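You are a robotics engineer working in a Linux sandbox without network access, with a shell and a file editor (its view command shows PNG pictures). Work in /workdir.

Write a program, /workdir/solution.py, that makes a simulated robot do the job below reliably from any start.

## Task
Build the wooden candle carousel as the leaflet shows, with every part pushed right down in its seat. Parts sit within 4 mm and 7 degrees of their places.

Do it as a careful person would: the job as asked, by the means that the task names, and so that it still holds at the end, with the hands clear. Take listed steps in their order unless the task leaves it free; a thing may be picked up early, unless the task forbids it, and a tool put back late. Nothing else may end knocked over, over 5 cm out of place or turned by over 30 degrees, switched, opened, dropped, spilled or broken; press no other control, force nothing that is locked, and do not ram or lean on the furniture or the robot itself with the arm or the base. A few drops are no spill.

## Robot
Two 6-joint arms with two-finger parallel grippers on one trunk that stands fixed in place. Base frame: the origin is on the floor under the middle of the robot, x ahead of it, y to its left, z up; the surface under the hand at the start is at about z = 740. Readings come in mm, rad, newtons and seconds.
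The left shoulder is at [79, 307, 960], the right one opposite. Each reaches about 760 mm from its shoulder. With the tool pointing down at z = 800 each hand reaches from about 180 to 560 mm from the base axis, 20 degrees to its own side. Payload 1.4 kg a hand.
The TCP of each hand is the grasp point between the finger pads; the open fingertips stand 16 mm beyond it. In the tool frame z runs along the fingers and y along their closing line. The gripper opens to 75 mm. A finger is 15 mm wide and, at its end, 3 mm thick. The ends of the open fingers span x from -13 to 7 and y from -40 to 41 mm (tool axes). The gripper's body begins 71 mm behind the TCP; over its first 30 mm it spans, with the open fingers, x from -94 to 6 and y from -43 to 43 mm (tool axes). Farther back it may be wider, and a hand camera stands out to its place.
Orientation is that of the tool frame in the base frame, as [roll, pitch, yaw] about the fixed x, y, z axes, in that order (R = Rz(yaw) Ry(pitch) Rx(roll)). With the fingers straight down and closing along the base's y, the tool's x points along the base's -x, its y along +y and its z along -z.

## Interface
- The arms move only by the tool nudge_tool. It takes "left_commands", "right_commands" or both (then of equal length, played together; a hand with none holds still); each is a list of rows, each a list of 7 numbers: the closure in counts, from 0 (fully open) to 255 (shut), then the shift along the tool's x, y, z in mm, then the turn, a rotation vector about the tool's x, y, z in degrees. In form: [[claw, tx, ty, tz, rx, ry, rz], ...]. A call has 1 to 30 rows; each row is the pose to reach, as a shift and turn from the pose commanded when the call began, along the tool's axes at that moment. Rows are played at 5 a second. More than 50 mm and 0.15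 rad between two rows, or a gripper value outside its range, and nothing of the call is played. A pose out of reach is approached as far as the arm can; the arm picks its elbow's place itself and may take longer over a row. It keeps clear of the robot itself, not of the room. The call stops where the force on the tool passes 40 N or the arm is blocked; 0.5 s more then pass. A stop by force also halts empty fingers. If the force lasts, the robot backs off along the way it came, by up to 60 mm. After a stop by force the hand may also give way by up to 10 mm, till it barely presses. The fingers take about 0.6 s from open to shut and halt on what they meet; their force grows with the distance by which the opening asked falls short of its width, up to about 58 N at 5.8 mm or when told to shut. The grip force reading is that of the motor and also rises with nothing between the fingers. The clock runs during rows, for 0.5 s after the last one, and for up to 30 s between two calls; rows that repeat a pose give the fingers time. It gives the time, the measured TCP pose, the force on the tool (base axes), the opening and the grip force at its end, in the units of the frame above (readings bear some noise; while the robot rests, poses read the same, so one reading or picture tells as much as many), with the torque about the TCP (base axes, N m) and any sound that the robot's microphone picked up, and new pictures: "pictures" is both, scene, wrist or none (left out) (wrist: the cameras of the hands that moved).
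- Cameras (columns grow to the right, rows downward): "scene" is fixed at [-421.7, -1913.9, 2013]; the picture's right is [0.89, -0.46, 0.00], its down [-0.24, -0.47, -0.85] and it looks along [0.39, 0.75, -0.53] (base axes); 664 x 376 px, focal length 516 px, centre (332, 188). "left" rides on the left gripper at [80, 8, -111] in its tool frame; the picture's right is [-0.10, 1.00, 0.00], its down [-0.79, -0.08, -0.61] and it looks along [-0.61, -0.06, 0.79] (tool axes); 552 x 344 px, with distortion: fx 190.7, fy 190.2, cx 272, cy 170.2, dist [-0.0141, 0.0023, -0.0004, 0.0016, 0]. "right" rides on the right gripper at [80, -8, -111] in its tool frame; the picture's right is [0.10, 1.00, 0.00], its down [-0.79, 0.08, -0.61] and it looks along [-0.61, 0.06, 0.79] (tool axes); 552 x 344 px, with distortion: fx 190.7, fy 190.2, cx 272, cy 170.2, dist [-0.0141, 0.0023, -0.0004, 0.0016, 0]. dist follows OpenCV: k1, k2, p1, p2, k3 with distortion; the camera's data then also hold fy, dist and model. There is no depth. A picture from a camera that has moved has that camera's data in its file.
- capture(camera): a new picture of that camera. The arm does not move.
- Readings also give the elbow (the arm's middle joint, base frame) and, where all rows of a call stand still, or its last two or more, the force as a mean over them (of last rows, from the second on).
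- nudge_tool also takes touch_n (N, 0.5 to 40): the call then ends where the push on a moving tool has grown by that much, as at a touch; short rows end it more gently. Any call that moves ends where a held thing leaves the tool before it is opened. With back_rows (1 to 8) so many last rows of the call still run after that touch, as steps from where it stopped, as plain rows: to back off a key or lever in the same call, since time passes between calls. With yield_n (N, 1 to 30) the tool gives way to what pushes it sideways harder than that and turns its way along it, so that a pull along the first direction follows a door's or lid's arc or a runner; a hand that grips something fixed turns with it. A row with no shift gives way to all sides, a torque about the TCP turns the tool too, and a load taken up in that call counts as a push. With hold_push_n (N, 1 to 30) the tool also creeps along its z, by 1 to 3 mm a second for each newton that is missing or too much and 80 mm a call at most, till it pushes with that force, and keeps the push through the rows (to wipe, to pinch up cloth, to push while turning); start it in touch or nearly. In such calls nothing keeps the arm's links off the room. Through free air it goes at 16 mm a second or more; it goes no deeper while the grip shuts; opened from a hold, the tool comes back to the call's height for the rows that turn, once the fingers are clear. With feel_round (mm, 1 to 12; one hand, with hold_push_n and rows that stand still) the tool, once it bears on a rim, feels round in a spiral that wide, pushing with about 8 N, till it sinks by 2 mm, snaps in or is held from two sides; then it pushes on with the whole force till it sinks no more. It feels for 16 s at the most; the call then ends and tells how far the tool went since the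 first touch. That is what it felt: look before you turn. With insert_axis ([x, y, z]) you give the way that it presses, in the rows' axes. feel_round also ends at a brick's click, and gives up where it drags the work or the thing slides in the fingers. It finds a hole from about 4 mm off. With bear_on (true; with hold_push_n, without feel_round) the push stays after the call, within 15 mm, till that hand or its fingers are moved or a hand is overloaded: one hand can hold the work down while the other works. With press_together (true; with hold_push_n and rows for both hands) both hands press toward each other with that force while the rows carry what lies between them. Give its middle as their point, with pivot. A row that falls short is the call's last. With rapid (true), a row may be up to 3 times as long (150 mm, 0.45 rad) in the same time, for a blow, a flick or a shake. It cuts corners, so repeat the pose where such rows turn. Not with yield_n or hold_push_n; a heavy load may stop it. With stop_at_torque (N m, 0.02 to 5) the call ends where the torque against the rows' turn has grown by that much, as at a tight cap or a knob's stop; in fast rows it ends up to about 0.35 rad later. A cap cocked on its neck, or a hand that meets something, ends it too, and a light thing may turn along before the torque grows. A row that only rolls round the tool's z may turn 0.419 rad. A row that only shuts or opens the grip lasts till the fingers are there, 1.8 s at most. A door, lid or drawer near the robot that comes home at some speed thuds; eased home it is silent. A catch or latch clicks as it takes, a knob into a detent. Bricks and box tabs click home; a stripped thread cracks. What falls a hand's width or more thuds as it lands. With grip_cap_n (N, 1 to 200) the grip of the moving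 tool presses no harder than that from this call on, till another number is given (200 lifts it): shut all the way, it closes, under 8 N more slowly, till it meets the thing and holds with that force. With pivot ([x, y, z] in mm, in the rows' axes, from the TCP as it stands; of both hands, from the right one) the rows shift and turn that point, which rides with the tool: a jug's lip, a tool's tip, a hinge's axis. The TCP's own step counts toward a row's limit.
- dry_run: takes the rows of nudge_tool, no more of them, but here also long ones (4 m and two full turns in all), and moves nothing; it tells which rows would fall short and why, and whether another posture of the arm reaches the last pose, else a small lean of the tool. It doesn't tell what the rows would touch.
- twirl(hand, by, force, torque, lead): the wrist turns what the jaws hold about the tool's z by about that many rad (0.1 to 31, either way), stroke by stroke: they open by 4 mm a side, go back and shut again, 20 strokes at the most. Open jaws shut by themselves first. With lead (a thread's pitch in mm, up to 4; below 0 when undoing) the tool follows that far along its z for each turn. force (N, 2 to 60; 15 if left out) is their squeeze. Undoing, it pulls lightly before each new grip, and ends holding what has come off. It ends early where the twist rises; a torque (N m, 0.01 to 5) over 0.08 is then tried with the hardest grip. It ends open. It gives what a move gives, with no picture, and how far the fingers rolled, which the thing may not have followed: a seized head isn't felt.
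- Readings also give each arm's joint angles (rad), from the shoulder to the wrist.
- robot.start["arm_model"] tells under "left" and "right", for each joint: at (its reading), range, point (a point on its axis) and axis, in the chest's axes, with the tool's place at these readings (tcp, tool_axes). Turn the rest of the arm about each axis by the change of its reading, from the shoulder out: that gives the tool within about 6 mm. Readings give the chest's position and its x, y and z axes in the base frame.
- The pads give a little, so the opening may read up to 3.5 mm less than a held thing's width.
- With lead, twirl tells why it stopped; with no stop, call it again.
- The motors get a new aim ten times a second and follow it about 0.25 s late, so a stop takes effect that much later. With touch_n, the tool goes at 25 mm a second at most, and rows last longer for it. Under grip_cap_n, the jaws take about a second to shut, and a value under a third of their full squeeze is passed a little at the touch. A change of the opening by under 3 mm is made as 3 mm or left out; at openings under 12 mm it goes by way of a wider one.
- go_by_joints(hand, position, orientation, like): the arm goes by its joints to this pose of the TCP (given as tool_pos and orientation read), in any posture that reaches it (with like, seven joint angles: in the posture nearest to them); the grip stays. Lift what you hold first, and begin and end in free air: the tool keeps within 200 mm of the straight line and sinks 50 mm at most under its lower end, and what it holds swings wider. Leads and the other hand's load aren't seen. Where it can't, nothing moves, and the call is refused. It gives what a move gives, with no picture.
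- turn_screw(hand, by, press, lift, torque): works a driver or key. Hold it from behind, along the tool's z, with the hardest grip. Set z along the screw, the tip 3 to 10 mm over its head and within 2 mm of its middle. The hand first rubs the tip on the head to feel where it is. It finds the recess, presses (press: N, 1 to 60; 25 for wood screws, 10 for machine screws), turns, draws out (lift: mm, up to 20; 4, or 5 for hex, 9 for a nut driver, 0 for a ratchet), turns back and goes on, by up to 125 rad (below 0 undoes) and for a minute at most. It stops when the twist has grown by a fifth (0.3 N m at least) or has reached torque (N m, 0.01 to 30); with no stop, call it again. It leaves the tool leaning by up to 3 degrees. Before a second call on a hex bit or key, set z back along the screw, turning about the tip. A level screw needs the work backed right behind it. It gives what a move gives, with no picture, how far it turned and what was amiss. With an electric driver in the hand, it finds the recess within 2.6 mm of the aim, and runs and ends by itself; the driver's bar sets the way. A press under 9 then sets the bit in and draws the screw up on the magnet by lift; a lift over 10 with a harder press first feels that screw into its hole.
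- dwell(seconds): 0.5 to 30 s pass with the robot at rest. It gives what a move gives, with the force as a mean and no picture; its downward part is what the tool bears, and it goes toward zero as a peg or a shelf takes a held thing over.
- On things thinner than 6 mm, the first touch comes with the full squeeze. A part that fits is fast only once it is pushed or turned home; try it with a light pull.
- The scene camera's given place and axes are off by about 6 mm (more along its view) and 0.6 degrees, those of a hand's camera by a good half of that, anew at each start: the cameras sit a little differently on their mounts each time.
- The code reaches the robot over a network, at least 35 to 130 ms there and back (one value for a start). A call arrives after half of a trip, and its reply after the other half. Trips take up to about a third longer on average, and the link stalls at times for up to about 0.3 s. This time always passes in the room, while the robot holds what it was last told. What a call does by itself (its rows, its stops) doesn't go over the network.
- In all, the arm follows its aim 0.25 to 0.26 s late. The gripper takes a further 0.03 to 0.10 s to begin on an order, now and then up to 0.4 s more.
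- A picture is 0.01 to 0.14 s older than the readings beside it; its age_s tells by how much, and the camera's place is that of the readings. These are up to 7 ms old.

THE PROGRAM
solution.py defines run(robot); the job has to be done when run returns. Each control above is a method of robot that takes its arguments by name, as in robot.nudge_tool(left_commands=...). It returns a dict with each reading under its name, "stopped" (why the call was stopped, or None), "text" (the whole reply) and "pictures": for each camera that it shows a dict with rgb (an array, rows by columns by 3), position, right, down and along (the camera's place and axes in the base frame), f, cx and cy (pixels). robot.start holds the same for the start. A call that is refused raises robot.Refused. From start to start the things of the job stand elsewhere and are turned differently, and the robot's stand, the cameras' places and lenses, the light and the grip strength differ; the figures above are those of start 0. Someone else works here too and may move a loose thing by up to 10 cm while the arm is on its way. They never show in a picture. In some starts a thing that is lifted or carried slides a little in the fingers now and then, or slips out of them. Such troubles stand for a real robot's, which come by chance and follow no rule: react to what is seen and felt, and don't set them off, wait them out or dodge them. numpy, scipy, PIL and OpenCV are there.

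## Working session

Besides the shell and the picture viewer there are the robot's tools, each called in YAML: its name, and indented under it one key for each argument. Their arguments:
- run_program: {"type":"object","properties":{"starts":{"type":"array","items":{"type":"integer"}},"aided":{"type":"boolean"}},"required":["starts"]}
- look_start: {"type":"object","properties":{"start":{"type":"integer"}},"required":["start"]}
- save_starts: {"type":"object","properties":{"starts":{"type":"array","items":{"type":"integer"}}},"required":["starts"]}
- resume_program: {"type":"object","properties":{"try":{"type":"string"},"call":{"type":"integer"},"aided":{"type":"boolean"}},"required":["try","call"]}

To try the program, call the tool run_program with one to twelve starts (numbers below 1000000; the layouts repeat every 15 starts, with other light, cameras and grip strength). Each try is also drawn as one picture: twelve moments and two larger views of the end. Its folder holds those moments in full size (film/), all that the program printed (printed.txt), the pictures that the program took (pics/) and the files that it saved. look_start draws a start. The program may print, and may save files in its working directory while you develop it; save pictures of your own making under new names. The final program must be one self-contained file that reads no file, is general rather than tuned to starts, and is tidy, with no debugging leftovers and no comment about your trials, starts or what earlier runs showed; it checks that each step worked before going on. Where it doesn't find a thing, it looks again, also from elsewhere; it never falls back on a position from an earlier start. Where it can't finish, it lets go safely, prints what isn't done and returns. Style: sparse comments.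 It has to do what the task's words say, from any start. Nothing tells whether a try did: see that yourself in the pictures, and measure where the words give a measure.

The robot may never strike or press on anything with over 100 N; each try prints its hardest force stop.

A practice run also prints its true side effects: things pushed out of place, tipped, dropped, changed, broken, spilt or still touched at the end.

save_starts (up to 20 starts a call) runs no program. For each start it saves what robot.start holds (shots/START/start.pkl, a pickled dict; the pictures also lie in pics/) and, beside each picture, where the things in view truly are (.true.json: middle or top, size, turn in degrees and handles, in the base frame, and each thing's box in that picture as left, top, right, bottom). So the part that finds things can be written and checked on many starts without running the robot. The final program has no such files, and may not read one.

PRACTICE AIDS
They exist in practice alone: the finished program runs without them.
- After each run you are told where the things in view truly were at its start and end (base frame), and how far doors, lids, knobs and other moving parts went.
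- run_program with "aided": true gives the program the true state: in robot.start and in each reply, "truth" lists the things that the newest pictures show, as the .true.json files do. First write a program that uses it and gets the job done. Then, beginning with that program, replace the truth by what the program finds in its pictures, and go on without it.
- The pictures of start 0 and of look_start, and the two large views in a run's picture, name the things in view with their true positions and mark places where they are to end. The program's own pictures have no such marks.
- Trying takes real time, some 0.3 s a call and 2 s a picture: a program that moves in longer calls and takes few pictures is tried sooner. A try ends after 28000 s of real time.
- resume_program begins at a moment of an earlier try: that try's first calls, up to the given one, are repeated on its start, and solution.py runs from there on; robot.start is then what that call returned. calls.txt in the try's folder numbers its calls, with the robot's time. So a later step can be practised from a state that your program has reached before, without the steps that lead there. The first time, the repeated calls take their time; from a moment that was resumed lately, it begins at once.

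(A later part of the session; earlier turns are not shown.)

```bash
cd /workdir; cat src/12_motion.py src/15_parts.py
```

```text
# The joints are springs with friction: N mm per rad, and how far they trail their aim.
STIFFNESS = np.array([80, 80, 80, 10, 10, 10]) * 1e3
DRAG = np.array([4.2, 14.5, 8, 10, 6.5, 6.5]) * 1e-3
STEP_SPREAD = np.array([1.5, 3.5, 3.5, 3.3, 2.3, 3]) * 1e-3
OPEN = 75.0


class Stopped(Exception):
    pass


class Arm(Chain):
    """Moves one arm by its joints."""

    def __init__(self, robot, side):
        super().__init__(robot.start, side)
        self.robot, self.other, self.claw = robot, None, 0
        self.q = self.aim = self.motor_angles(robot.start)
        self.play, self.bias, self.load = np.zeros(6), np.zeros(6), np.zeros(6)
        self.read(robot.start)

    @property
    def place(self):
        return self.hand(self.q, self.play, load=self.load)

    def read(self, reply):
        q = self.motor_angles(reply)
        if abs(q - self.q).max() > 8e-4:
            lag = q - self.aim - self.bias
            self.q, self.play = q, np.tanh(lag / 0.002)
            self.load = (lag - np.clip(lag, -1.5 * DRAG, 1.5 * DRAG)) * STIFFNESS / 1000
        self.opening, self.reply = reply[self.side + "_grip_width"], reply

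    def send(self, aims, claws=None, **options):
        claws = np.broadcast_to(self.claw if claws is None else claws, len(aims))
        steps = [self.path(pair, 44) for pair in itertools.pairwise([self.aim, *aims])]
        aims, claws = np.concatenate(steps), np.repeat(claws, [len(s) for s in steps])
        for k in range(0, len(aims), 30):
            T = inv(self.fk(self.aim)) @ self.fk(aims[k:k + 30])
            rows = np.c_[claws[k:k + 30], T[:, :3, 3], rotvec(T[:, :3, :3]) / DEG]
            try:
                reply = self.robot.nudge_tool(**{self.side + "_commands": rows.tolist()}, **options)
            except self.robot.Refused as refusal:
                raise Stopped(str(refusal)) from refusal
            self.aim, self.claw = aims[k:k + 30][-1], claws[k:k + 30][-1]
            self.read(reply)
            self.other.read(reply)
            if reply["stopped"]:
                self.aim = self.q
                raise Stopped(reply["stopped"])

    def lead(self, Q):
        """Aims that make the joints follow Q in spite of their friction."""
        at, sense, aims = self.q, np.zeros(6), []
        for q in Q:
            go = abs(q - at) > 1.5e-3
            at, sense = np.where(go, q, at), np.where(go, np.sign(q - at), sense)
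            aims.append(q + sense * DRAG - self.bias)
        return np.array(aims), sense

    def follow(self, Q, push=None, claws=None, **options):
        """Goes along motor angles, a row each. push is the force (N) on a point that each row adds."""
        aims, sense = self.lead(Q)
        if push is not None:
            extra = np.array([self.jacobian(q, p)[:3].T @ f / STIFFNESS for q, p, f in zip(Q, *push)])
            aims = aims + extra * next((s for s in (1, 0.8, 0.6, 0.4, 0.2) if self.allows(aims + s * extra)), 0)
        self.send(aims, claws, **options)
        return sense

    def allows(self, Q):
        T = self.fk(Q)
        return self.ik(T)[1].min() > 0.003 and CHEST.distance(apply(T, BODY_TIPS)).min() > 2

    def path(self, corners, step):
        """Rows through these motor angles."""
        rows = []
        for a, b in itertools.pairwise(corners):
            T = self.fk(np.linspace(a, b, 21))
            d = offset(T[1:], T[:-1])
            count = int(20 * max(norm(d[:, :3]).max() / step, norm(d[:, 3:]).max() / min(0.13, step / 300))) + 1
            rows += list(np.linspace(a, b, count + 1)[1:])
        return rows

    def line(self, T, step):
        """Motor angles along the straight way to T."""
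        start = self.place
        d = offset(T, start)
        count = int(max(norm(d[:3]) / step, norm(d[3:]) / min(0.1, step / 100))) + 1
        Q, slack = self.solve(moved(start, np.linspace(0, 1, count + 1)[1:, None] * d), 2)
        if slack.min() < -0.01:
            raise Stopped("out of reach")
        return list(Q)

    def move(self, Q, **options):
        """Goes through free air, and learns from where it ends how the joints lie off their aims."""
        start = self.q
        sense = self.follow([*Q, Q[-1]], **options)
        if abs(self.q - Q[-1]).max() > 0.1:
            raise Stopped("the arm fell short")
        sure = (abs(Q[-1] - start) > 0.02) & (sense == np.sign(Q[-1] - start))
        self.bias = self.bias + 0.25 * sure * np.clip(self.q - Q[-1], -0.01, 0.01)

    def step(self, change):
        """Moves some joints a little, while friction holds the others."""
        self.send([self.q + change + np.sign(change) * DRAG - self.bias] * 2)

    def home_in(self, point, target, height, tolerance):
        """Brings a point of the tool to where the shoulder alone would lower it, by about height, onto target."""
        for _ in range(9):
            p = apply(self.place, point)
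            J = self.jacobian(self.q, p)[:3]
            level = (J - np.outer(J[:, 1], J[2] / J[2, 1]))[:2].T
            levers = norm(level) + 1e-6
            pairs = [list(pair) for pair in itertools.combinations((0, 2, 3, 4), 2)]
            joints = [1] + min(pairs, key=lambda k: (STEP_SPREAD[k] * levers[k] + 40 / levers[k]).sum()
                               / (abs(np.linalg.det(unit(level[k]))) + 1e-6))
            change = np.zeros(6)
            change[joints] = np.linalg.solve(J[:, joints], target - p)
            miss, sink = change * levers, -change[1] * J[2, 1]
            change[abs(miss) < tolerance] = 0
            if abs(sink - height) > 1.2 + 0.3 * height:
                change[1] = (height - sink) / J[2, 1]
            if not change.any():
                break
            self.step(change)
        #D note("    home_in", _, miss, sink)

    def lower(self, point, height, rows):
        """Brings a point of the tool to this height by the shoulder alone, so that friction holds the other joints."""
        p = apply(self.place, point)
        change = (height - p[2]) / self.jacobian(self.q, p)[2, 1]
        self.send(self.q - self.bias + np.outer(np.r_[np.arange(rows) + 1, rows] / rows * change + np.sign(change) * DRAG[1], np.eye(6)[1]))

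    def feel_down(self, point, heights):
        """Lowers a point of the tool to these heights until the other joints give way. Tells whether they have."""
        start = self.q
        for height in heights:
            self.lower(point, height, 2)
            if norm(self.jacobian(self.q, apply(self.place, point))[:3] @ ((self.q - start) * [1, 0, 1, 1, 1, 1])) > 0.3:
                return True
        return False

    def relax(self):
        self.send([self.q - self.bias] * 2)

    def sync(self):
        """Makes the robot's aim the pose that the arm is in."""
        q, T = self.q, self.fk(self.q)
        with contextlib.suppress(self.robot.Refused):
            self.read(self.robot.go_by_joints(hand=self.side, position=T[:3, 3].tolist(),
                                              orientation=Rotation.from_matrix(T[:3, :3]).as_euler("xyz").tolist()))
            self.aim = q

    def grip(self, opening, force=None, rows=1):
        claw = 255 * (1 - np.clip(opening, 0, OPEN) / OPEN)
        self.send([self.aim] * rows, claw, **({} if force is None else {"grip_cap_n": force}))

    def view(self):
        picture = self.robot.capture(camera=self.side)["pictures"][self.side]
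        return View(picture, self, self.q, self.play, self.opening)

# ---------------------------------------------------------------- the kit

def slab(x, y, height, corner):
    cuts = (0, corner), (0.3 * corner, 0.3 * corner), (corner, 0)
    return Block([(sx * (x - a), sy * (y - b), z) for sx in (-1, 1) for sy in (-1, 1) for a, b in cuts for z in (0, height)])


def spokes(count, radius, z):
    return [turn(UP, 2 * np.pi * k / count) @ pose([radius, 0, z]) for k in range(count)]


def beads(z):
    """The turned ring between two necks of a pillar."""
    return [Round([(9, z - 6), (7, z - 3)]), Round([(7, z - 3), (9, z), (7, z + 3)]), Round([(7, z + 3), (8.7, z + 8)])]


class Part(Shape):
    """A shape of the kit. It looks the same in so many turns about z (0 for a round one)."""

    def __init__(self, name, turns, solids, holes=()):
        super().__init__(solids, holes)
        self.name, self.turns = name, turns


CUPS = [pose([x, y, 30.5]) for x in (-49.5, 49.5) for y in (-58, 58)]
PILLAR_HOLES, TREE_HOLES, VANE_HOLES = spokes(2, 78, 20), spokes(3, 34, 8.5), spokes(6, 21, 14.7)
BOARD_HOLES = [pose([48 * k - 120, -13, 24]) for k in range(6)]
BLADE = pose([0, 0, 7.35]) @ turn(EX, 30 * DEG)

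BASE = Part("base", 2, [Round([(98, 0), (98, 20)]), Round([(8.9, 20), (8.9, 35.5)])]
            + [Round([(10, 20), (10, 30.5)], at=c[:2, 3]) for c in CUPS],
            [round_hole([0, 0, 35.5], 4.2)] + [round_hole(h[:3, 3], 6) for h in PILLAR_HOLES]
            + [round_hole(c[:3, 3], 7.4) for c in CUPS])
SPINDLE = Part("spindle", 0, [Round([(3.9, 0), (3.9, 186), (2.7, 189)]), Round([(8.9, 34.7), (8.9, 38.8)])])
TURNTABLE = Part("turntable", 3, [Round([(50, 8.3), (50, 8.5)], WHITE), Round([(50, 0), (50, 8.3)]), Round([(11.9, 8.5), (11.9, 27)])],
                 [round_hole([0, 0, 27], 4.2)] + [round_hole(h[:3, 3], 3.4, WHITE) for h in TREE_HOLES])
TREE = Part("tree", 0, [Round([(3.15, 0), (3.15, 8)]), Round([(7.7, 8), (7.7, 13)]), Round([(13, 13), (8, 28.5)], GREEN),
                        Round([(10.6, 28.5), (5.4, 43.7)], GREEN), Round([(7.7, 43.7), (1, 62)], GREEN)])
PILLAR = Part("pillar", 0, [Round([(5.6, 0), (5.6, 14)]), Round([(9, 14), (9, 24)]), *beads(30), Round([(8.7, 38), (8.7, 110)]),
                            *beads(116), Round([(8.9, 124), (8.9, 134.4)]), Round([(4.9, 134.4), (4.9, 149), (3.6, 151)])])
CANDLE = Part("candle", 0, [Round([(6.85, 0), (6.85, 62), (2.5, 69)], RED)])
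CROSSBAR = Part("crossbar", 2, [slab(92, 12, 14, 8)],
                [round_hole([x, 0, 14], r) for x, r in ((-78, 5.3), (0, 4.75), (78, 5.3))])
HUB = Part("hub", 6, [Round([(29, 0), (29, 14.7)], RED), Round([(9, 14.7), (9, 23.7), (4.9, 28)]),
                      Round([(4.9, 28), (6.9, 33.4), (3.7, 39)])], [square_hole(h, 8, RED) for h in VANE_HOLES])
VANE = Part("vane", 1, [box((-3.75, 3.75), (-3.75, 3.75), (-14, 0)), box((-3.75, 45.7), (-4.73, 4.73), (0, 12.7)),
                        Block(apply(BLADE, [(x, s * w, z) for x, w in ((30, 8.1), (84.2, 20.2), (90.2, 13.2))
                                            for s in (-1, 1) for z in (-1.5, 1.5)]))])
BOARD = Part("board", 1, [slab(146, 31, 24, 3)], [square_hole(h, 8.5) for h in BOARD_HOLES])
RACK = Part("rack", 1, [slab(126, 52, 24, 3)], [round_hole([x, -30, 24], 3.5) for x in (-52, 0, 52)])
STORED = {SPINDLE: (RACK, [pose([0, y, 4]) for y in (-30, 30)]),
          PILLAR: (RACK, [pose([x, y, 10]) for x in (-52, 52) for y in (-30, 30)]),
          CANDLE: (RACK, [pose([x, y, 4]) for x in (-104, 104) for y in (-30, 30)]),
          VANE: (BOARD, [turn(UP, a) @ h @ pose(UP * 1.7) @ turn(UP, b * DEG)
                         for h in BOARD_HOLES for a in (0, np.pi) for b in (-90, 90)])}
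KIT = {BASE: 1, RACK: 1, BOARD: 1, SPINDLE: 1, PILLAR: 2, CANDLE: 4, TURNTABLE: 1, HUB: 1, TREE: 3, CROSSBAR: 1, VANE: 6}


def resting(part, up, above=0.0):
    """The part on the table, with this one of its directions upward."""
    up = unit(up)
    T = pose(R=rotation(unit(np.cross(up, UP) + 1e-9 * EX) * np.arccos(up[2]))) @ pose(-part.middle)
    return shifted(T, UP * (TABLE + above - apply(T, part.corners)[:, 2].min()))


ON_BLADE, ON_SIDE = np.array([-0.213, -0.489, 0.846]), np.array([0.139, -0.988, 0.069])
LYING = {TREE: (1, 0, -0.14), CANDLE: EX, PILLAR: EX, SPINDLE: (1, 0, 0.035)}
TIPS = {VANE: np.array([0, 0, -14.0])}


class Step:
    """A step of the leaflet: the seats of a part in its holder, how far it travels into them, and the last push (N)."""

    def __init__(self, part, holder, seats, depth, push, guides):
        self.part, self.holder, self.seats, self.depth, self.push, self.guides = part, holder, seats, depth, push, guides
        count = {CROSSBAR: 2, VANE: 1}.get(part, 36)
        self.turns, self.lift = turn(UP, 2 * np.pi * np.arange(count) / count), depth + 16
        more = {TURNTABLE: [UP * 27], CROSSBAR: [(-78, 0, 16.6), (78, 0, 16.6)]}.get(part, [])
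        self.mouths = np.array([TIPS.get(part, ORIGIN) + UP * depth, *more])


def sunk(holes, depth):
    return [hole @ pose(-UP * depth) for hole in holes]


STEPS = [Step(SPINDLE, BASE, [pose(UP * 4.3)], 31.2, 7, [BASE]),
         Step(TURNTABLE, BASE, [pose(UP * 43.2)], 150, 4, [BASE, SPINDLE]),
         Step(TREE, TURNTABLE, sunk(TREE_HOLES, 8), 8, 6, [BASE, TURNTABLE, SPINDLE, TREE]),
         Step(PILLAR, BASE, sunk(PILLAR_HOLES, 14), 14, 8, [BASE]),
         Step(CANDLE, BASE, sunk(CUPS, 10.5), 10.5, 8, [BASE]),
         Step(CROSSBAR, BASE, [pose(UP * 140.4)], 53, 7, [BASE, SPINDLE, PILLAR]),
         Step(HUB, BASE, [pose(UP * 172)], 21.3, 5, [BASE, SPINDLE, CROSSBAR]),
         Step(VANE, HUB, VANE_HOLES, 14, 5, [BASE, HUB, VANE])]
STEP_OF = {step.part: step for step in STEPS}
PEGS = {SPINDLE: (0.15, 1.8, 3), TREE: (0.17, 1.4, 2), PILLAR: (0.15, 2, 3), CANDLE: (0.15, 2, 2.5)}  # lean, lead (mm), push (N)
WHEELS = TURNTABLE, HUB
BUILT = {s.part: (s.holder, [seat @ T for seat in s.seats for T in s.turns[:36 // s.part.turns if s.part in WHEELS else 1]]) for s in STEPS}
```

```bash
cd /workdir; cat src/20_view.py src/30_calib.py src/35_fit.py
```

```text
# ---------------------------------------------------------------- pictures

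BARE = 4


def ramp(x, low, high):
    return np.clip((x - low) / (high - low), 0, 1)


def sample(image, uv, how=cv2.INTER_LINEAR):
    shape = uv.shape[:-1]
    flat = uv.reshape(-1, 2).astype(np.float32)
    grid = np.resize(flat, (len(flat) // 512 + 1, 512, 2))
    out = cv2.remap(image, grid, None, how, borderMode=cv2.BORDER_REPLICATE)
    return out.reshape((-1,) + image.shape[2:])[:len(flat)].reshape(shape + image.shape[2:])


def edges(rgb, contrast):
    """Strength and doubled direction of the edges, as two numbers a pixel."""
    image = cv2.GaussianBlur(rgb.astype(np.float32), (0, 0), 0.6)
    gx, gy = (cv2.Scharr(image, -1, *d, scale=1 / 32) for d in ((1, 0), (0, 1)))
    xx, yy, xy, light = (cv2.transform(a, np.ones((1, 3))) for a in (gx * gx, gy * gy, gx * gy, image))
    return np.dstack([xx - yy, 2 * xy]) / (xx + yy + (contrast * (light / 3 + 60)) ** 2)[..., None]


class View:
    """A hand camera's picture with the arm's state."""

    def __init__(self, picture, chain, q, play, opening):
        self.chain, self.q, self.play, self.opening = chain, q, play, opening
        self.rgb = np.asarray(picture["rgb"])
        self.lens = np.array([picture["f"], picture.get("fy", picture["f"]), picture["cx"], picture["cy"]])
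        self.dist = np.array(picture.get("dist", np.zeros(5)), float)
        self.rest = chain.error[REST].copy()
        self.other_hand = hand_bodies(chain.other.place, chain.other.opening)
        self.update()

    def update(self):
        e = self.chain.error.copy()
        e[REST] = self.rest
        self.hand = self.chain.hand(self.q, self.play, e)
        self.camera = self.hand @ self.chain.mount()
        self.eye = self.camera[:3, 3]
        self.focal, self.centre = self.lens[:2] * (1 + e[LENS][0]), self.lens[2:] + e[LENS][1:]

    def jacobian(self):
        """The camera's shift, turn and lens by the arm's errors."""
        return np.r_[self.chain.error_jacobian(self.q, self.play, True), np.eye(ERRORS)[LENS]]

    def project(self, P):
        X = (P - self.eye) @ self.camera[:3, :3]
        z = np.maximum(X[..., 2], 1e-3)
        x, y = np.clip(X[..., 0] / z, -9, 9), np.clip(X[..., 1] / z, -9, 9)
        k1, k2, p1, p2 = self.dist[:4]
        r2 = np.minimum(x * x + y * y, 6)
        g = 1 + r2 * (k1 + r2 * k2)
        return np.stack([x * g + 2 * p1 * x * y + p2 * (r2 + 2 * x * x),
                         y * g + 2 * p2 * x * y + p1 * (r2 + 2 * y * y)], -1) * self.focal + self.centre

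    def rays(self, uv):
        flat = ((np.asarray(uv, float) - self.centre) / self.focal).reshape(-1, 1, 2)
        xy = cv2.undistortPoints(flat, np.eye(3), self.dist).reshape(-1, 2)
        return unit(np.c_[xy, np.ones(len(xy))]) @ self.camera[:3, :3].T

    def on_plane(self, uv, z):
        d = self.rays(uv)
        return self.eye + d * ((z - self.eye[2]) / np.minimum(d[:, 2], -0.02))[:, None]

    def inside(self, uv, margin=2):
        size = np.array(self.rgb.shape[1::-1]) - 1
        return ((uv > margin) & (uv < size - margin)).all(-1)

    def slopes(self, P, normal):
        """How the picture of P moves along normal with P, and with the camera's shift, turn and lens."""
        uv = self.project(P)
        g = np.stack([((self.project(P + 0.01 * e) - uv) * normal).sum(-1) / 0.01 for e in np.eye(3)], -1)
        return g, np.c_[-g, np.cross(g, P - self.eye), ((uv - self.centre) * normal).sum(-1), normal]

    def hand_bodies(self):
        return hand_bodies(self.hand, self.opening)[:3] + self.other_hand

    def clear_of_hand(self):
        uv = np.stack(np.meshgrid(np.arange(0, self.rgb.shape[1], 4), np.arange(0, self.rgb.shape[0], 4)), -1)
        hidden = hides(self.hand_bodies(), self.eye, self.eye + 300 * self.rays(uv.reshape(-1, 2)), 3)
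        mask = cv2.resize((~hidden).reshape(uv.shape[:2]).astype(np.uint8), self.rgb.shape[1::-1])
        return cv2.erode(mask, np.ones((11, 11)))

    def covered(self, bodies):
        mask = np.zeros(self.rgb.shape[:2], np.uint8)
        for shape, T in bodies:
            for corners in shape.hulls:
                P = apply(T, corners)
                if ((P - self.eye) @ self.camera[:3, 2]).min() > 20:
                    cv2.fillConvexPoly(mask, cv2.convexHull(self.project(P).round().astype(np.int32)), 1)
        return mask

    def sight(self, P):
        """How well the view shows these points: 0 where it doesn't, more from nearby and from above."""
        uv, d = self.project(P), self.eye - P
        return self.inside(uv, 6) * sample(self.clear_of_hand, uv) * (0.3 + unit(d)[..., 2].clip(0)) * (300 / norm(d)) ** 2

    def colours(self):
        """How much each pixel looks like wood, red, green, white and bare table."""
        image = cv2.GaussianBlur(self.rgb.astype(np.float32), (0, 0), 0.7)
        uv = np.stack(np.meshgrid(np.arange(4, image.shape[1], 8), np.arange(4, image.shape[0], 8)), -1)
        ground, seen = self.on_plane(uv.reshape(-1, 2), TABLE), sample(image, uv)
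        plain = (abs(ground[:, 0] - 430) < 330) & ~hides(self.hand_bodies(), self.eye, ground, 3)
        plain = plain.reshape(uv.shape[:2]) & (np.ptp(seen / self.chain.cast, axis=2) < 0.09 * (seen.mean(2) + 10))
        table = np.clip(np.median(seen[plain], 0), 30, 170) if plain.sum() > 20 else 90 * self.chain.cast
        level = shine = seen.mean(2) / table.mean()
        for limit in (9, 1.35, 1.2, 1.15, 1.15):
            weight = (plain & (level < limit * shine)).astype(np.float32)
            shine = ((cv2.GaussianBlur(level * weight, (0, 0), 5) + 0.01) / (cv2.GaussianBlur(weight, (0, 0), 5) + 0.01))
        r, g, b = np.moveaxis((image + 6) / (table + 6), -1, 0)
        light = (r + g + b) / 3
        red = ramp((r - 2 * g + b) / light, 0.25, 0.6) * ramp((r - g) / light, 0.25, 0.5)
        green = ramp((g - np.maximum(r, b)) / light, 0.06, 0.2)
        bright = ramp(light / cv2.resize(np.clip(shine, 0.9, 1.9), light.shape[::-1]), 1.35, 1.7)
        bright = np.maximum(bright, ramp(image.min(2), 215, 245))
        warm = ramp((r - b) / light, 0.1, 0.26)
        wood = np.maximum(warm * (1 - red) * (1 - green) * ramp((g - b) / light, -0.02, 0.06), bright * 0.8)
        white = bright * (1 - ramp((r - b) / light, 0.2, 0.4))
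        bare = (1 - ramp(np.maximum(abs(r - b), abs(g - (r + b) / 2)) / light, 0.08, 0.22)) * (1 - bright)
        return (np.dstack([wood, red, green, white, bare]) * 255).astype(np.uint8)

    @functools.lru_cache(20)
    def edge_map(self, blur):
        if not blur:
            return edges(self.rgb, 0.1)
        return cv2.GaussianBlur(self.edge_map(0), (0, 0), blur) * np.hypot(1, 0.7 * blur)


def colour_cast(views):
    """The colour of the table in front of the robot, at a brightness of 1."""
    P = np.stack(np.meshgrid(np.arange(220, 660, 20), np.arange(-300, 320, 20), TABLE), -1).reshape(-1, 3)
    seen = np.concatenate([sample(view.rgb, view.project(P))[view.sight(P) > 0] for view in views]) + 1.0
    tints = seen / seen.mean(1, keepdims=True)
    off = norm(tints - np.median(tints, 0))
    return tints[off < np.median(off)].mean(0)

# ---------------------------------------------------------------- calibration

def features(view):
    """SIFT features of the picture and of its view from above: pixels, descriptors, is it bare table."""
    grey = np.log(view.rgb.mean(2, dtype=np.float32) + 8)
    free = view.clear_of_hand
    smooth = cv2.GaussianBlur(view.rgb.astype(np.float32), (0, 0), 1.5)
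    tint = (smooth.max(2) - smooth.min(2)) / (smooth.max(2) + 10)
    bare = cv2.erode((tint < 0.2).astype(np.uint8), np.ones((15, 15)))
    ground = np.stack(np.meshgrid(np.arange(120, 900, 1.3), np.arange(-480, 480, 1.3) + view.eye[1], TABLE), -1)[:, :, 0]
    upright = np.stack(np.meshgrid(np.arange(0, grey.shape[1] - 1, 0.6), np.arange(0, grey.shape[0] - 1, 0.6)), -1)
    found = []
    for grid in (upright, view.project(ground)):
        grid = grid.astype(np.float32)
        image = sample(grey, grid)
        detail = cv2.GaussianBlur(image, (0, 0), 1.0) - cv2.GaussianBlur(image, (0, 0), 10)
        detail /= np.sqrt(cv2.GaussianBlur(detail ** 2, (0, 0), 10) + 0.02 ** 2)
        mask = sample(free, grid) * view.inside(grid, 5)
        keys, marks = cv2.SIFT_create(1500, contrastThreshold=0.03).detectAndCompute(
            np.clip(128 + 50 * detail, 0, 255).astype(np.uint8), mask.astype(np.uint8))
        if len(keys) < 5:
            found.append(None)
            continue
        uv = sample(grid, np.array([k.pt for k in keys]) - 0.25).astype(float)
        found.append((uv, np.sqrt(marks / marks.sum(1, keepdims=True)), sample(bare, uv) > 0))
    return found


def matches(views):
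    found = [features(v) for v in views]
    pairs = []
    for i, j in itertools.combinations(range(len(views)), 2):
        rows = []
        for a, b in zip(found[i], found[j]):
            if a and b:
                alike = a[1] @ b[1].T
                best, each = alike.argmax(1), np.arange(len(alike))
                mutual, first = alike.argmax(0)[best] == each, 1 - alike[each, best]
                alike[each, best] = 0
                k = np.nonzero(mutual & (first < 0.6 * (1 - alike.max(1))))[0]
                rows.append(np.c_[a[0][k], b[0][best[k]], a[2][k] & b[2][best[k]]])
        if rows and sum(map(len, rows)) >= 12:
            pairs.append((i, j, np.concatenate(rows)))
    return pairs


def pair_terms(a, b, rows, scale):
    """Robust normal equations that two views' common points give for the two cameras."""
    da, db, gap = a.rays(rows[:, :2]), b.rays(rows[:, 2:4]), b.eye - a.eye
    c = (da * db).sum(1)
    sa = np.clip((da @ gap - c * (db @ gap)) / np.maximum(1 - c * c, 1e-4), 100, 1200)
    sb = np.clip((c * (da @ gap) - db @ gap) / np.maximum(1 - c * c, 1e-4), 100, 1200)
    P = (a.eye + da * sa[:, None] + b.eye + db * sb[:, None]) / 2
    by_point, by_camera, r = np.zeros((len(P), 4, 3)), np.zeros((len(P), 4, 18)), np.zeros((len(P), 4))
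    for k, v in enumerate((a, b)):
        r[:, 2 * k:2 * k + 2] = v.project(P) - rows[:, 2 * k:2 * k + 2]
        for m in range(2):
            by_point[:, 2 * k + m], by_camera[:, 2 * k + m, 9 * k:9 * k + 9] = v.slopes(P, np.eye(2)[[m] * len(P)])
    U, S, Vt = np.linalg.svd(by_point)
    across = U[:, :, 3]
    upward = np.einsum("nik,nk->ni", U[:, :, :3], Vt[:, :, 2] / np.maximum(S, 1e-4))
    spread = norm(upward)
    miss = (across * r).sum(1)
    high = (P[:, 2] - TABLE - (upward * r).sum(1)) / spread
    weight = (1 + (miss / scale) ** 2) ** -2 * (sa > 100) * (sb > 100)
    flat = weight * (1 + (high / scale) ** 2) ** -2 * rows[:, 4] * (P[:, 0] < 680) * (abs(P[:, 2] - TABLE) < 40 * scale)
    J = np.r_[np.einsum("ni,nij->nj", across, by_camera), -np.einsum("ni,nij->nj", upward / spread[:, None], by_camera)]
    w = np.r_[weight, flat] / 0.6 ** 2
    return J.T @ (J * w[:, None]), J.T @ (w * np.r_[miss, high])


def calibrate(chains, views):
    """Fits both arms' errors to the points that the views have in common. Gives their covariance."""
    pairs = matches(views)
    n = 2 * ERRORS + 6 * len(views)
    prior = np.r_[ERROR_SPREAD, ERROR_SPREAD, np.tile(ERROR_SPREAD[REST], len(views))] ** -2.0
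    for scale in (40, 25, 16, 10, 6, 4, 3, 2, 1.5, 1.2, 1.2, 1.2):
        H, g, M = np.zeros((9 * len(views),) * 2), np.zeros(9 * len(views)), np.zeros((9 * len(views), n))
        for i, j, rows in pairs:
            k = np.r_[9 * i:9 * i + 9, 9 * j:9 * j + 9]
            Hk, gk = pair_terms(views[i], views[j], rows, scale)
            H[np.ix_(k, k)] += Hk
            g[k] += gk
        for i, v in enumerate(views):
            J, first = v.jacobian(), SIDES.index(v.chain.side) * ERRORS
            M[9 * i:9 * i + 9, first:first + REST.start] = J[:, :REST.start]
            M[9 * i:9 * i + 9, 2 * ERRORS + 6 * i:2 * ERRORS + 6 * i + 6] = J[:, REST]
        now = np.concatenate([c.error - ERROR_MEAN for c in chains] + [v.rest for v in views])
        unit_scale = prior ** -0.5
        covariance = np.linalg.inv((M * unit_scale).T @ H @ (M * unit_scale) + np.eye(n)) * np.outer(unit_scale, unit_scale)
        step = -covariance @ (M.T @ g + prior * now)
        for chain, d in zip(chains, step[:2 * ERRORS].reshape(2, -1)):
            chain.error += d
        for v, d in zip(views, step[2 * ERRORS:].reshape(-1, 6)):
            v.rest += d
            v.update()
    return covariance[:2 * ERRORS, :2 * ERRORS]



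# ---------------------------------------------------------------- fitting shapes to pictures

PROBES = np.arange(-5, 5.1, 0.5)
PICTURE_SPREAD = np.array([0.15, 0.15, 0.3])  # px: shift and swelling of one thing in one picture


class Outline:
    """The edges of a placed shape that a view shows, with the picture's edges near them."""

    def __init__(self, view, shape, T, others, spacing=2.5, only_holes=False):
        eye = apply(inv(T), view.eye)
        rows = shape.outline(eye)
        rows = rows[rows[:, 10] == 1] if only_holes else rows
        P = apply(T, rows[:, :3])
        uv = view.project(P)
        along, out = (view.project(P + 0.1 * rows[:, k:k + 3] @ T[:3, :3].T) - uv for k in (3, 6))
        normal = unit(along[:, ::-1] * [1, -1])
        normal *= np.where((normal * out).sum(1) < 0, -1, 1)[:, None]
        k = np.nonzero(view.inside(uv, 5))[0]
        k = k[~shape.hides(eye, rows[k, :3])]
        k = k[np.unique(np.floor(np.c_[uv[k] / spacing, normal[k] * 1.4 + 0.5]) @ [1, 1e3, 1e6, 1e7], return_index=True)[1]]
        k = k[~hides(others, view.eye, P[k], 0.7) & ~hides(view.hand_bodies(), view.eye, P[k], 1.2)]
        self.view, self.P, self.uv, self.normal = view, P[k], uv[k], normal[k]
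        self.colour, self.kind = rows[k, 9].astype(int), rows[k, 10].astype(int)

    def measure(self):
        """Finds, along each normal, where the picture's edges lie and how well they suit."""
        grid = self.uv[:, None] + PROBES[:, None] * self.normal[:, None]
        along = 0.7 * self.normal[:, None, ::-1] * [1, -1]
        image = self.view.rgb.astype(np.float32)
        profile = sum(sample(image, grid + s * along, cv2.INTER_CUBIC) for s in (-1, 0, 1)) / 3
        change = profile[:, 2:] - profile[:, :-2]
        steep = norm(change)
        before, here, after = steep[:, :-2], steep[:, 1:-1], steep[:, 2:]
        self.places = PROBES[2:-2] + 0.25 * (after - before) / np.maximum(2 * here - before - after, 1e-6)
        self.merit = ((here > before) & (here >= after)) * here ** 2 / (here ** 2 + (0.08 * profile[:, 2:-2].mean(2) + 5) ** 2)
        inner = sample(self.view.colours, grid[:, 2:-2] - 1.5 * self.normal[:, None]) / 255
        own = np.take_along_axis(inner, self.colour[:, None, None], 2)[..., 0]
        light = np.pad(profile.mean(2) + 10, ((0, 0), (1, 1)), "edge")
        pale = ramp(light[:, :-6] / light[:, 6:], 1.15, 1.4) * (1 - inner[..., RED]) * (1 - inner[..., GREEN])
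        own = np.maximum(own, 0.75 * pale * np.isin(self.colour, (WOOD, WHITE))[:, None])
        darker = change[:, 1:-1].sum(2) < 0
        kind = self.kind[:, None]
        self.merit *= (0.25 + 0.75 * own) * np.where(kind == 1, darker, np.where(kind == 2, 0.5, 1))

    def nearest(self, shift, scale):
        weight = self.merit * (1 + ((self.places - shift[:, None]) / scale) ** 2) ** -2
        best, each = weight.argmax(1), np.arange(len(weight))
        return self.places[each, best], weight[each, best]


def align(shapes, expected, guesses, views, others, spread, rounds=2):
    """Fits the shapes' places and the cameras to the edges, from the guesses on.

    spread is the covariance of the shapes' twists (6 each) and the cameras' (9 each). Gives the
    places, the normal equations of these unknowns and, for each shape and view, how many edge
    points were looked for and how many found.
    """
    n, places = len(spread), list(guesses)
    change = np.zeros(n)
    for turn_ in range(rounds):
        terms = []
        for (i, shape), (j, view) in itertools.product(enumerate(shapes), enumerate(views)):
            around = others + [body for k, body in enumerate(zip(shapes, places)) if k != i]
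            o = Outline(view, shape, places[i], around)
            if len(o.P) < 6:
                continue
            o.measure()
            g, by_camera = view.slopes(o.P, o.normal)
            J = np.c_[g, np.cross(o.P - places[i][:3, 3], g), by_camera, o.normal, o.kind != 2]
            change[6 * i:6 * i + 6] = offset(places[i], expected[i])
            columns = np.r_[6 * i + np.arange(6), 6 * len(shapes) + 9 * j + np.arange(9)]
            terms.append((i, j, o, J, columns, J[:, :6] @ change[6 * i:6 * i + 6], np.zeros(3)))
        for scale in (3, 2.2, 1.6, 1.2, 1, 0.9)[3 * bool(turn_):]:
            H, g, seen = np.zeros((n, n)), np.zeros(n), np.zeros((len(shapes), len(views), 2))
            for i, j, o, J, columns, made, blur in terms:
                place, weight = o.nearest(J @ np.r_[change[columns], blur] - made, scale)
                seen[i, j] = (o.kind < 2).sum(), weight[o.kind < 2].sum()
                weight = weight / 0.5 ** 2
                Hk, gk = J.T @ (J * weight[:, None]), J.T @ (weight * (place + made))
                loose = np.linalg.inv(Hk[15:, 15:] + np.diag(PICTURE_SPREAD ** -2))
                blur[:] = loose @ (gk[15:] - Hk[15:, :15] @ change[columns])
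                H[np.ix_(columns, columns)] += Hk[:15, :15] - Hk[:15, 15:] @ loose @ Hk[15:, :15]
                g[columns] += gk[:15] - Hk[:15, 15:] @ loose @ gk[15:]
            change = spread @ np.linalg.solve(np.eye(n) + H @ spread, g)
        places = [moved(T, change[6 * i:6 * i + 6]) for i, T in enumerate(expected)]
    return places, H, g, seen


def likeness(outlines, T, trials, blur):
    """How well the pictures suit each of the trial places, for outlines that were drawn at T."""
    total, count = np.zeros(len(trials)), 1e-3
    for o in outlines:
        uv = o.view.project(apply(trials @ inv(T), o.P))
        nx, ny = o.normal.T
        edge = sample(o.view.edge_map(blur), uv)
        edge = np.maximum(edge[..., 0] * (nx * nx - ny * ny) + edge[..., 1] * 2 * nx * ny, 0)
        inner = sample(o.view.colours, uv - 1.3 * o.normal) / 255
        own = np.take_along_axis(inner, o.colour[None, :, None], 2)[..., 0]
        total += ((edge * (0.4 + 0.6 * own) + 0.25 * (own - inner[..., BARE])) * (o.kind < 2)).sum(1)
        count += (o.kind < 2).sum()
    return total / count


def intrusion(part, places, solids):
    """How deep the part would lie in the table or in one of the solids."""
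    P = apply(places, coarse(part, 6)).astype(np.float32)
    depths = [-shape.gap(apply(inv(T), P)).min(-1) for shape, T in solids
              if norm(apply(T, shape.middle) - P.mean((0, 1))) < shape.radius + part.radius]
    return np.max(depths + [TABLE - apply(places, part.corners)[..., 2].min(-1)], 0)


def search(bodies, views, others, spread, blurs=(4, 2.5, 2.5, 1.5, 1.5, 0.8), solids=None):
    """Moves the bodies as one to where they suit the pictures best. spread is the covariance of the first one's twist."""
    origin = T = bodies[0][1]
    for blur in blurs:
        placed = [(shape, T @ inv(origin) @ at) for shape, at in bodies]
        outlines = [Outline(view, *body, others + placed[:k] + placed[k + 1:], 3 + 1.5 * np.sqrt(blur * body[0].radius / 30))
                    for view in views for k, body in enumerate(placed)]
        twists = RANDOM.multivariate_normal(np.zeros(6), spread, 300, check_valid="ignore")
        merit = likeness([o for o in outlines if len(o.P)], T, moved(T, twists), blur)
        if solids is not None:
            merit -= 0.02 * np.maximum(intrusion(bodies[0][0], moved(T, twists), solids) - 1.5, 0)
        best = twists[np.argsort(-merit)[:20]]
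        T, spread = moved(T, best[:6].mean(0)), 0.9 * np.cov(best.T) + 0.1 * spread
    return T


def agreement(seen):
    """The share of the edges that were found, for each shape."""
    return seen[..., 1].sum(-1) / (seen[..., 0].sum(-1) + 5)
```

```bash
cd /workdir; cat src/40_world.py src/45_room.py
```

```text
# ---------------------------------------------------------------- what is where

ON_TABLE = np.array([4, 4, 0.3, 0.002, 0.002, 0.08])
PICTURE_AGE = np.array([0.05] * 3 + [3e-4] * 3 + [1e-4, 0.03, 0.03])


def carried(by):
    """The twist of a point that lies at this offset from the origin of a twisted body."""
    return np.block([[np.eye(3), -skew(by)], [np.zeros((3, 3)), np.eye(3)]])


class Thing:
    """A part and its place in its holder: the table (None), a hand or another thing."""

    def __init__(self, part, local, holder, first):
        self.part, self.local, self.holder, self.columns = part, local, holder, slice(first, first + 6)
        self.seat, self.width, self.least, self.studied = None, None, 0.22, False
        self.failures = self.retries = self.releases = 0

    @property
    def place(self):
        return self.local if self.holder is None else self.holder.place @ self.local

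    @property
    def body(self):
        return self.part, self.place

    @property
    def middle(self):
        return apply(self.place, self.part.middle)

    @property
    def lies(self):
        return abs(self.place[2, 2]) < 0.9

    @property
    def holders(self):
        return self.holder.holders + [self.holder] if isinstance(self.holder, Thing) else []

    def rides_on(self, other):
        return self is other or other in self.holders


class World:
    """A Kalman filter over both arms' errors and the places of all things."""

    def __init__(self, arms, covariance):
        self.arms, self.P, self.things = arms, covariance, []
        self.postures = [arm.q for arm in arms]
        self.clutter, self.span = np.zeros((0, 3)), (-300, 300)

    def add(self, part, place):
        self.things.append(Thing(part, place, None, len(self.P)))
        self.P = np.pad(self.P, (0, 6))
        return self.things[-1]

    def all(self, part):
        return [t for t in self.things if t.part is part]

    def bodies(self, but=()):
        return [t.body for t in self.things if t not in but]

    def loosen(self, thing, spread, about=None):
        """Lets the thing have shifted and turned by so much, along its holder's axes."""
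        A = carried(np.zeros(3) if about is None else -thing.local[:3, :3] @ about) * spread
        self.P[thing.columns, thing.columns] += A @ A.T

    def put(self, thing, local, spread, holder=None):
        thing.local, thing.holder = local, holder
        self.P[thing.columns], self.P[:, thing.columns] = 0, 0
        self.loosen(thing, spread)

    def refresh(self):
        """What was left over of an arm's errors fades as its posture changes."""
        for k, arm in enumerate(self.arms):
            change = norm(arm.q - self.postures[k])
            if change > 0.002:
                kept, rows = 0.92 * np.exp(-(change / 0.4) ** 2), np.arange(REST.start, REST.stop) + k * ERRORS
                arm.error[REST] *= kept
                self.P[rows] *= kept
                self.P[:, rows] *= kept
                self.P[rows, rows] += (1 - kept ** 2) * ERROR_SPREAD[REST] ** 2
                self.postures[k] = arm.q

    def jacobian(self, node):
        J = np.zeros((6, len(self.P)))
        if isinstance(node, Thing):
            outer = np.eye(4) if node.holder is None else node.holder.place
            J = carried(outer[:3, :3] @ node.local[:3, 3]) @ self.jacobian(node.holder)
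            J[:, node.columns] += np.kron(np.eye(2), outer[:3, :3])
        elif node is not None:
            J[:, self.arms.index(node) * ERRORS + np.arange(ERRORS)] = node.error_jacobian(node.q, node.play, False)
        return J

    def relative(self, thing, holder):
        """The thing's place in the holder's frame, and its Jacobian."""
        outer = np.eye(4) if holder is None else holder.place
        J = self.jacobian(thing) - carried(thing.place[:3, 3] - outer[:3, 3]) @ self.jacobian(holder)
        return inv(outer) @ thing.place, np.kron(np.eye(2), outer[:3, :3].T) @ J

    def doubt(self, thing, holder=None, at=np.zeros(3)):
        """Standard deviations of a point of the thing and of its turn, in the holder's frame."""
        self.refresh()
        local, J = self.relative(thing, holder)
        J = carried(local[:3, :3] @ at) @ J
        return np.sqrt(np.maximum(np.diag(J @ self.P @ J.T), 0))

    def hand_over(self, thing, holder):
        self.refresh()
        thing.local, J = self.relative(thing, holder)
        thing.holder = holder
        self.P[thing.columns] = J @ self.P
        self.P[:, thing.columns] = self.P @ J.T

    def update(self, M, H, g, noise=0):
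        """Takes in normal equations about M times the state."""
        PM = self.P @ M.T
        gain = np.linalg.solve((np.eye(len(M)) + H @ (M @ PM + noise)).T, PM.T).T
        step = gain @ g
        self.P -= gain @ H @ PM.T
        self.P = (self.P + self.P.T) / 2
        for k, arm in enumerate(self.arms):
            arm.error += step[k * ERRORS:(k + 1) * ERRORS]
        for thing in self.things:
            thing.local = moved(thing.local, step[thing.columns])

    def pin(self, thing, holder, local, spread):
        """Takes in that the thing lies at this place in the holder's frame."""
        self.refresh()
        now, J = self.relative(thing, holder)
        weights = np.asarray(spread, float) ** -2
        self.update(J, np.diag(weights), weights * offset(local, now))

    def fit(self, things, views, guesses=None):
        """Fits things to views without taking the result in."""
        self.refresh()
        rows, noise = [self.jacobian(t) for t in things], np.zeros((6 * len(things) + 9 * len(views),) * 2)
        for j, view in enumerate(views):
            current = norm(view.q - view.chain.q) < 0.002
            if current:
                view.rest = view.chain.error[REST].copy()
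            view.update()
            J, k = view.jacobian(), slice(6 * len(things) + 9 * j, 6 * len(things) + 9 * j + 9)
            noise[k, k] = np.diag(PICTURE_AGE ** 2)
            if not current:
                noise[k, k] += (J[:, REST] * ERROR_SPREAD[REST] ** 2) @ J[:, REST].T
                J[:, REST] = 0
            first = self.arms.index(view.chain) * ERRORS
            rows.append(np.pad(J, ((0, 0), (first, len(self.P) - first - ERRORS))))
        M, expected = np.concatenate(rows), [t.place for t in things]
        places, H, g, seen = align([t.part for t in things], expected, guesses or expected, views,
                                   self.bodies(things), M @ self.P @ M.T + noise)
        return places, seen, (M, H, g, noise)

# ---------------------------------------------------------------- free room

def ball(centre, radius):
    return Round([(0.6 * radius, -radius), (radius, -0.4 * radius), (radius, 0.4 * radius), (0.6 * radius, radius)]).corners + centre


BODY = Shape([box((-95, 6.5), (-43, 43), (-92, -62)), box((-97, -60), (-25, 25), (-111, -90)),
              Round([(30, -205), (30, -90)], at=(-45, 0)), box((-20, 70), (-12, 12), (-129, -119)), Block(CAMERA.corners[:8])])
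BODY_TIPS = np.concatenate([CAMERA.corners[:8], PALM.corners[:8], ring(30, 20) * 30 + [-45, 0, -205]])
FINGERTIPS = np.array([(6.5, 0, 16), (-5, 0, 16), (-13, 0, 2), (-32, 0, -18)])
CHEST = Shape([box((-60, 160), (-440, 440), (700, 872)), box((-60, 30), (-70, 70), (872, 1400))]
              + [Round([(58, 872), (58, 990), (30, 1025)], at=(60, y)) for y in (-300, 300)])


def links(arm, Q):
    """The arm between its elbow and its hand as rods: two ends and a radius."""
    P, axes, T = arm.frames(Q)
    across = axes[..., 3, :] * 15
    return [(P[..., 2, :], P[..., 3, :], 45), (P[..., 3, :] - across, P[..., 3, :] + across, 42),
            (P[..., 3, :], apply(T, arm.wrist) + axes[..., 4, :] * -65, 38)]


def parked(arm):
    return arm.ik(pose([290, 510 * arm.sign, 1040]) @ aimed(0.7 * arm.sign, 0.3))[0]


def is_parked(arm):
    return norm(arm.q - parked(arm)) < 0.12


@functools.lru_cache(12)
def arm_cloud(arm, posture):
    """Points that lie well around the arm."""
    q = np.array(posture)
    rods = links(arm, q) + [(*arm.frames(q)[0][1:3], 50)] + [(*apply(arm.fk(q), [[x, 0, -120], [0, 0, -20]]), 45) for x in (-60, 70)]
    return thinned(np.concatenate([ball(p, r + 25) for a, b, r in rods for p in between(a, b, 25)]), 20)


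def near_box(P, corners, margin):
    return P[((P > corners.min(0) - margin) & (P < corners.max(0) + margin)).all(1)]


def least_gap(shape, T, P, opening=None):
    """For each place of the shape, the least gap to the points. With opening, of a pair of fingers."""
    least = np.full(len(T), FAR)
    P = near_box(P, T[:, :3, 3], norm(shape.middle) + shape.radius + FAR + OPEN / 2) if len(T) else P
    for k in range(0, len(T), 16):
        some = T[k:k + 16]
        centres = apply(some, shape.middle * [1, opening is None, 1])
        half = 0 if opening is None else np.broadcast_to(opening, len(T))[k:k + 16, None] / 2
        near = near_box(P, centres, shape.radius + FAR + np.max(half))
        if len(near):
            back = inv(some).astype(np.float32)
            X = near @ back[:, :3, :3].swapaxes(1, 2) + back[:, None, :3, 3]
            if opening is not None:
                X[..., 1] = abs(X[..., 1]) - half
            least[k:k + 16] = shape.gap(X).min(1)
    return least


class Room:
    """What an arm has to keep clear of, as points. The other arm is parked, or in each of the given postures."""

    def __init__(self, world, arm, but=(), spacing=2.5, postures=None):
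        self.arm, self.span, self.clutter = arm, world.span, cKDTree(world.clutter)
        bodies = [t.body for t in world.things if t not in but and t.holder is not arm]
        clouds = [arm_cloud(arm.other, tuple(q.round(2))) for q in ([parked(arm.other)] if postures is None else postures)]
        self.points = np.concatenate([apply(T, coarse(shape, spacing)) for shape, T in bodies]
                                     + [world.clutter, *clouds]).astype(np.float32)
        self.tall = cKDTree(thinned(self.points[self.points[:, 2] > TABLE + 15], 12))

    def around(self, centre, radius):
        nearby = copy.copy(self)
        nearby.points = self.points[norm(self.points - centre) < radius]
        return nearby

    @staticmethod
    def fingertips(T, opening):
        """How high the fingers stay over the table."""
        return T[:, 2, 3] + (T[:, 2, :3] @ FINGERTIPS.T).min(-1) - abs(T[:, 2, 1]) * (opening / 2 + 3) - TABLE

    def fingers(self, T, opening, table=True):
        return np.minimum(least_gap(FINGER, T, self.points, opening), self.fingertips(T, opening) if table else FAR)

    def body(self, T):
        tips = apply(T, BODY_TIPS)
        return np.min([least_gap(BODY, T, self.points), tips[..., 2].min(-1) - TABLE, CHEST.distance(tips).min(-1)], 0)

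    def links(self, Q):
        rods = links(self.arm, Q)
        P = [(a + t * (b - a), r) for (a, b, r), count in zip(rods, (7, 2, 3)) for t in np.linspace(0, 1, count)]
        P, radius = np.array([p for p, _ in P]), np.array([r for _, r in P])[:, None]
        gaps = np.minimum(self.tall.query(P, distance_upper_bound=45 + FAR)[0], P[..., 2] - TABLE)
        gaps[-3:] = np.minimum(gaps[-3:], CHEST.distance(P[-3:]))
        return (gaps - radius).min(0)

    def load(self, part, T):
        return np.minimum(least_gap(part, T, self.points), apply(T, part.corners)[..., 2].min(-1) - TABLE)

    def gaps(self, Q, opening, held=None):
        """The least gap of the arm, its hand and what it holds, at each of these motor angles."""
        T = self.arm.hand(Q)
        gaps = [self.fingers(T, opening), self.body(T), self.links(Q)]
        return np.min(gaps + ([self.load(held.part, T @ held.local)] if held else []), 0)

    def way(self, start, goal, opening, held, margin):
        """Corners of a free way between two postures. Near its ends it may be as tight as they are."""
        arm, ends = self.arm, np.array([start, goal])
        tight, spots = self.gaps(ends, opening, held), arm.fk(ends)

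        def free(a, b):
            Q = np.linspace(a, b, int(abs(b - a).max() / 0.03) + 2)
            for some in (Q[3::6], Q):
                if len(some):
                    T = arm.fk(some)
                    away = norm(offset(T[:, None], spots) * [1, 1, 1, 100, 100, 100])
                    need = np.minimum((np.minimum(tight - 2, 6) + 0.006 * margin * np.maximum(away - 30, 0)).min(1), margin)
                    if (T[:, 2, 3] > 1200).any() or (self.gaps(some, opening, held) < need).any():
                        return False
            return True

        if free(start, goal):
            return [start, goal]
        trees = [[start]], [[goal]]
        for k in range(160):
            grown, other = trees[k % 2], trees[1 - k % 2]
            chain = grown[RANDOM.integers(len(grown)) if k > 12 else 0]
            far = arm.fk(chain[-1] + RANDOM.uniform(0, 0.1 + 0.6 * (k > 5)) * (other[0][0] - chain[-1]))
            inward = unit((arm.points[0] - far[:3, 3]) * [1, 1, 0])
            far = moved(far, np.r_[UP * RANDOM.uniform(30, 200) + inward * RANDOM.uniform(0, 120) * (k % 4 > 1), 0, 0, 0]
                        + RANDOM.normal(size=6) * [1, 1, 0, 0.01, 0.01, 0.01] * min(k, 40))
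            q, room = arm.ik(far)
            if room < 0.05 or not free(chain[-1], q):
                continue
            grown.append(chain + [q])
            for rest in sorted(other, key=lambda c: norm(c[-1] - q) + norm(np.diff(c, axis=0)).sum())[:3]:
                if free(q, rest[-1]):
                    corners = grown[-1] + rest[::-1]
                    return shortened(corners[::-1] if k % 2 else corners, free)
        return None


def shortened(corners, free):
    k = 1
    while k < len(corners) - 1:
        if free(corners[k - 1], corners[k + 1]):
            del corners[k]
        else:
            k += 1
    return corners


@functools.cache
def coarse(shape, spacing):
    return thinned(shape.surface, spacing * (1.6 if shape.radius > 95 else 1))
```

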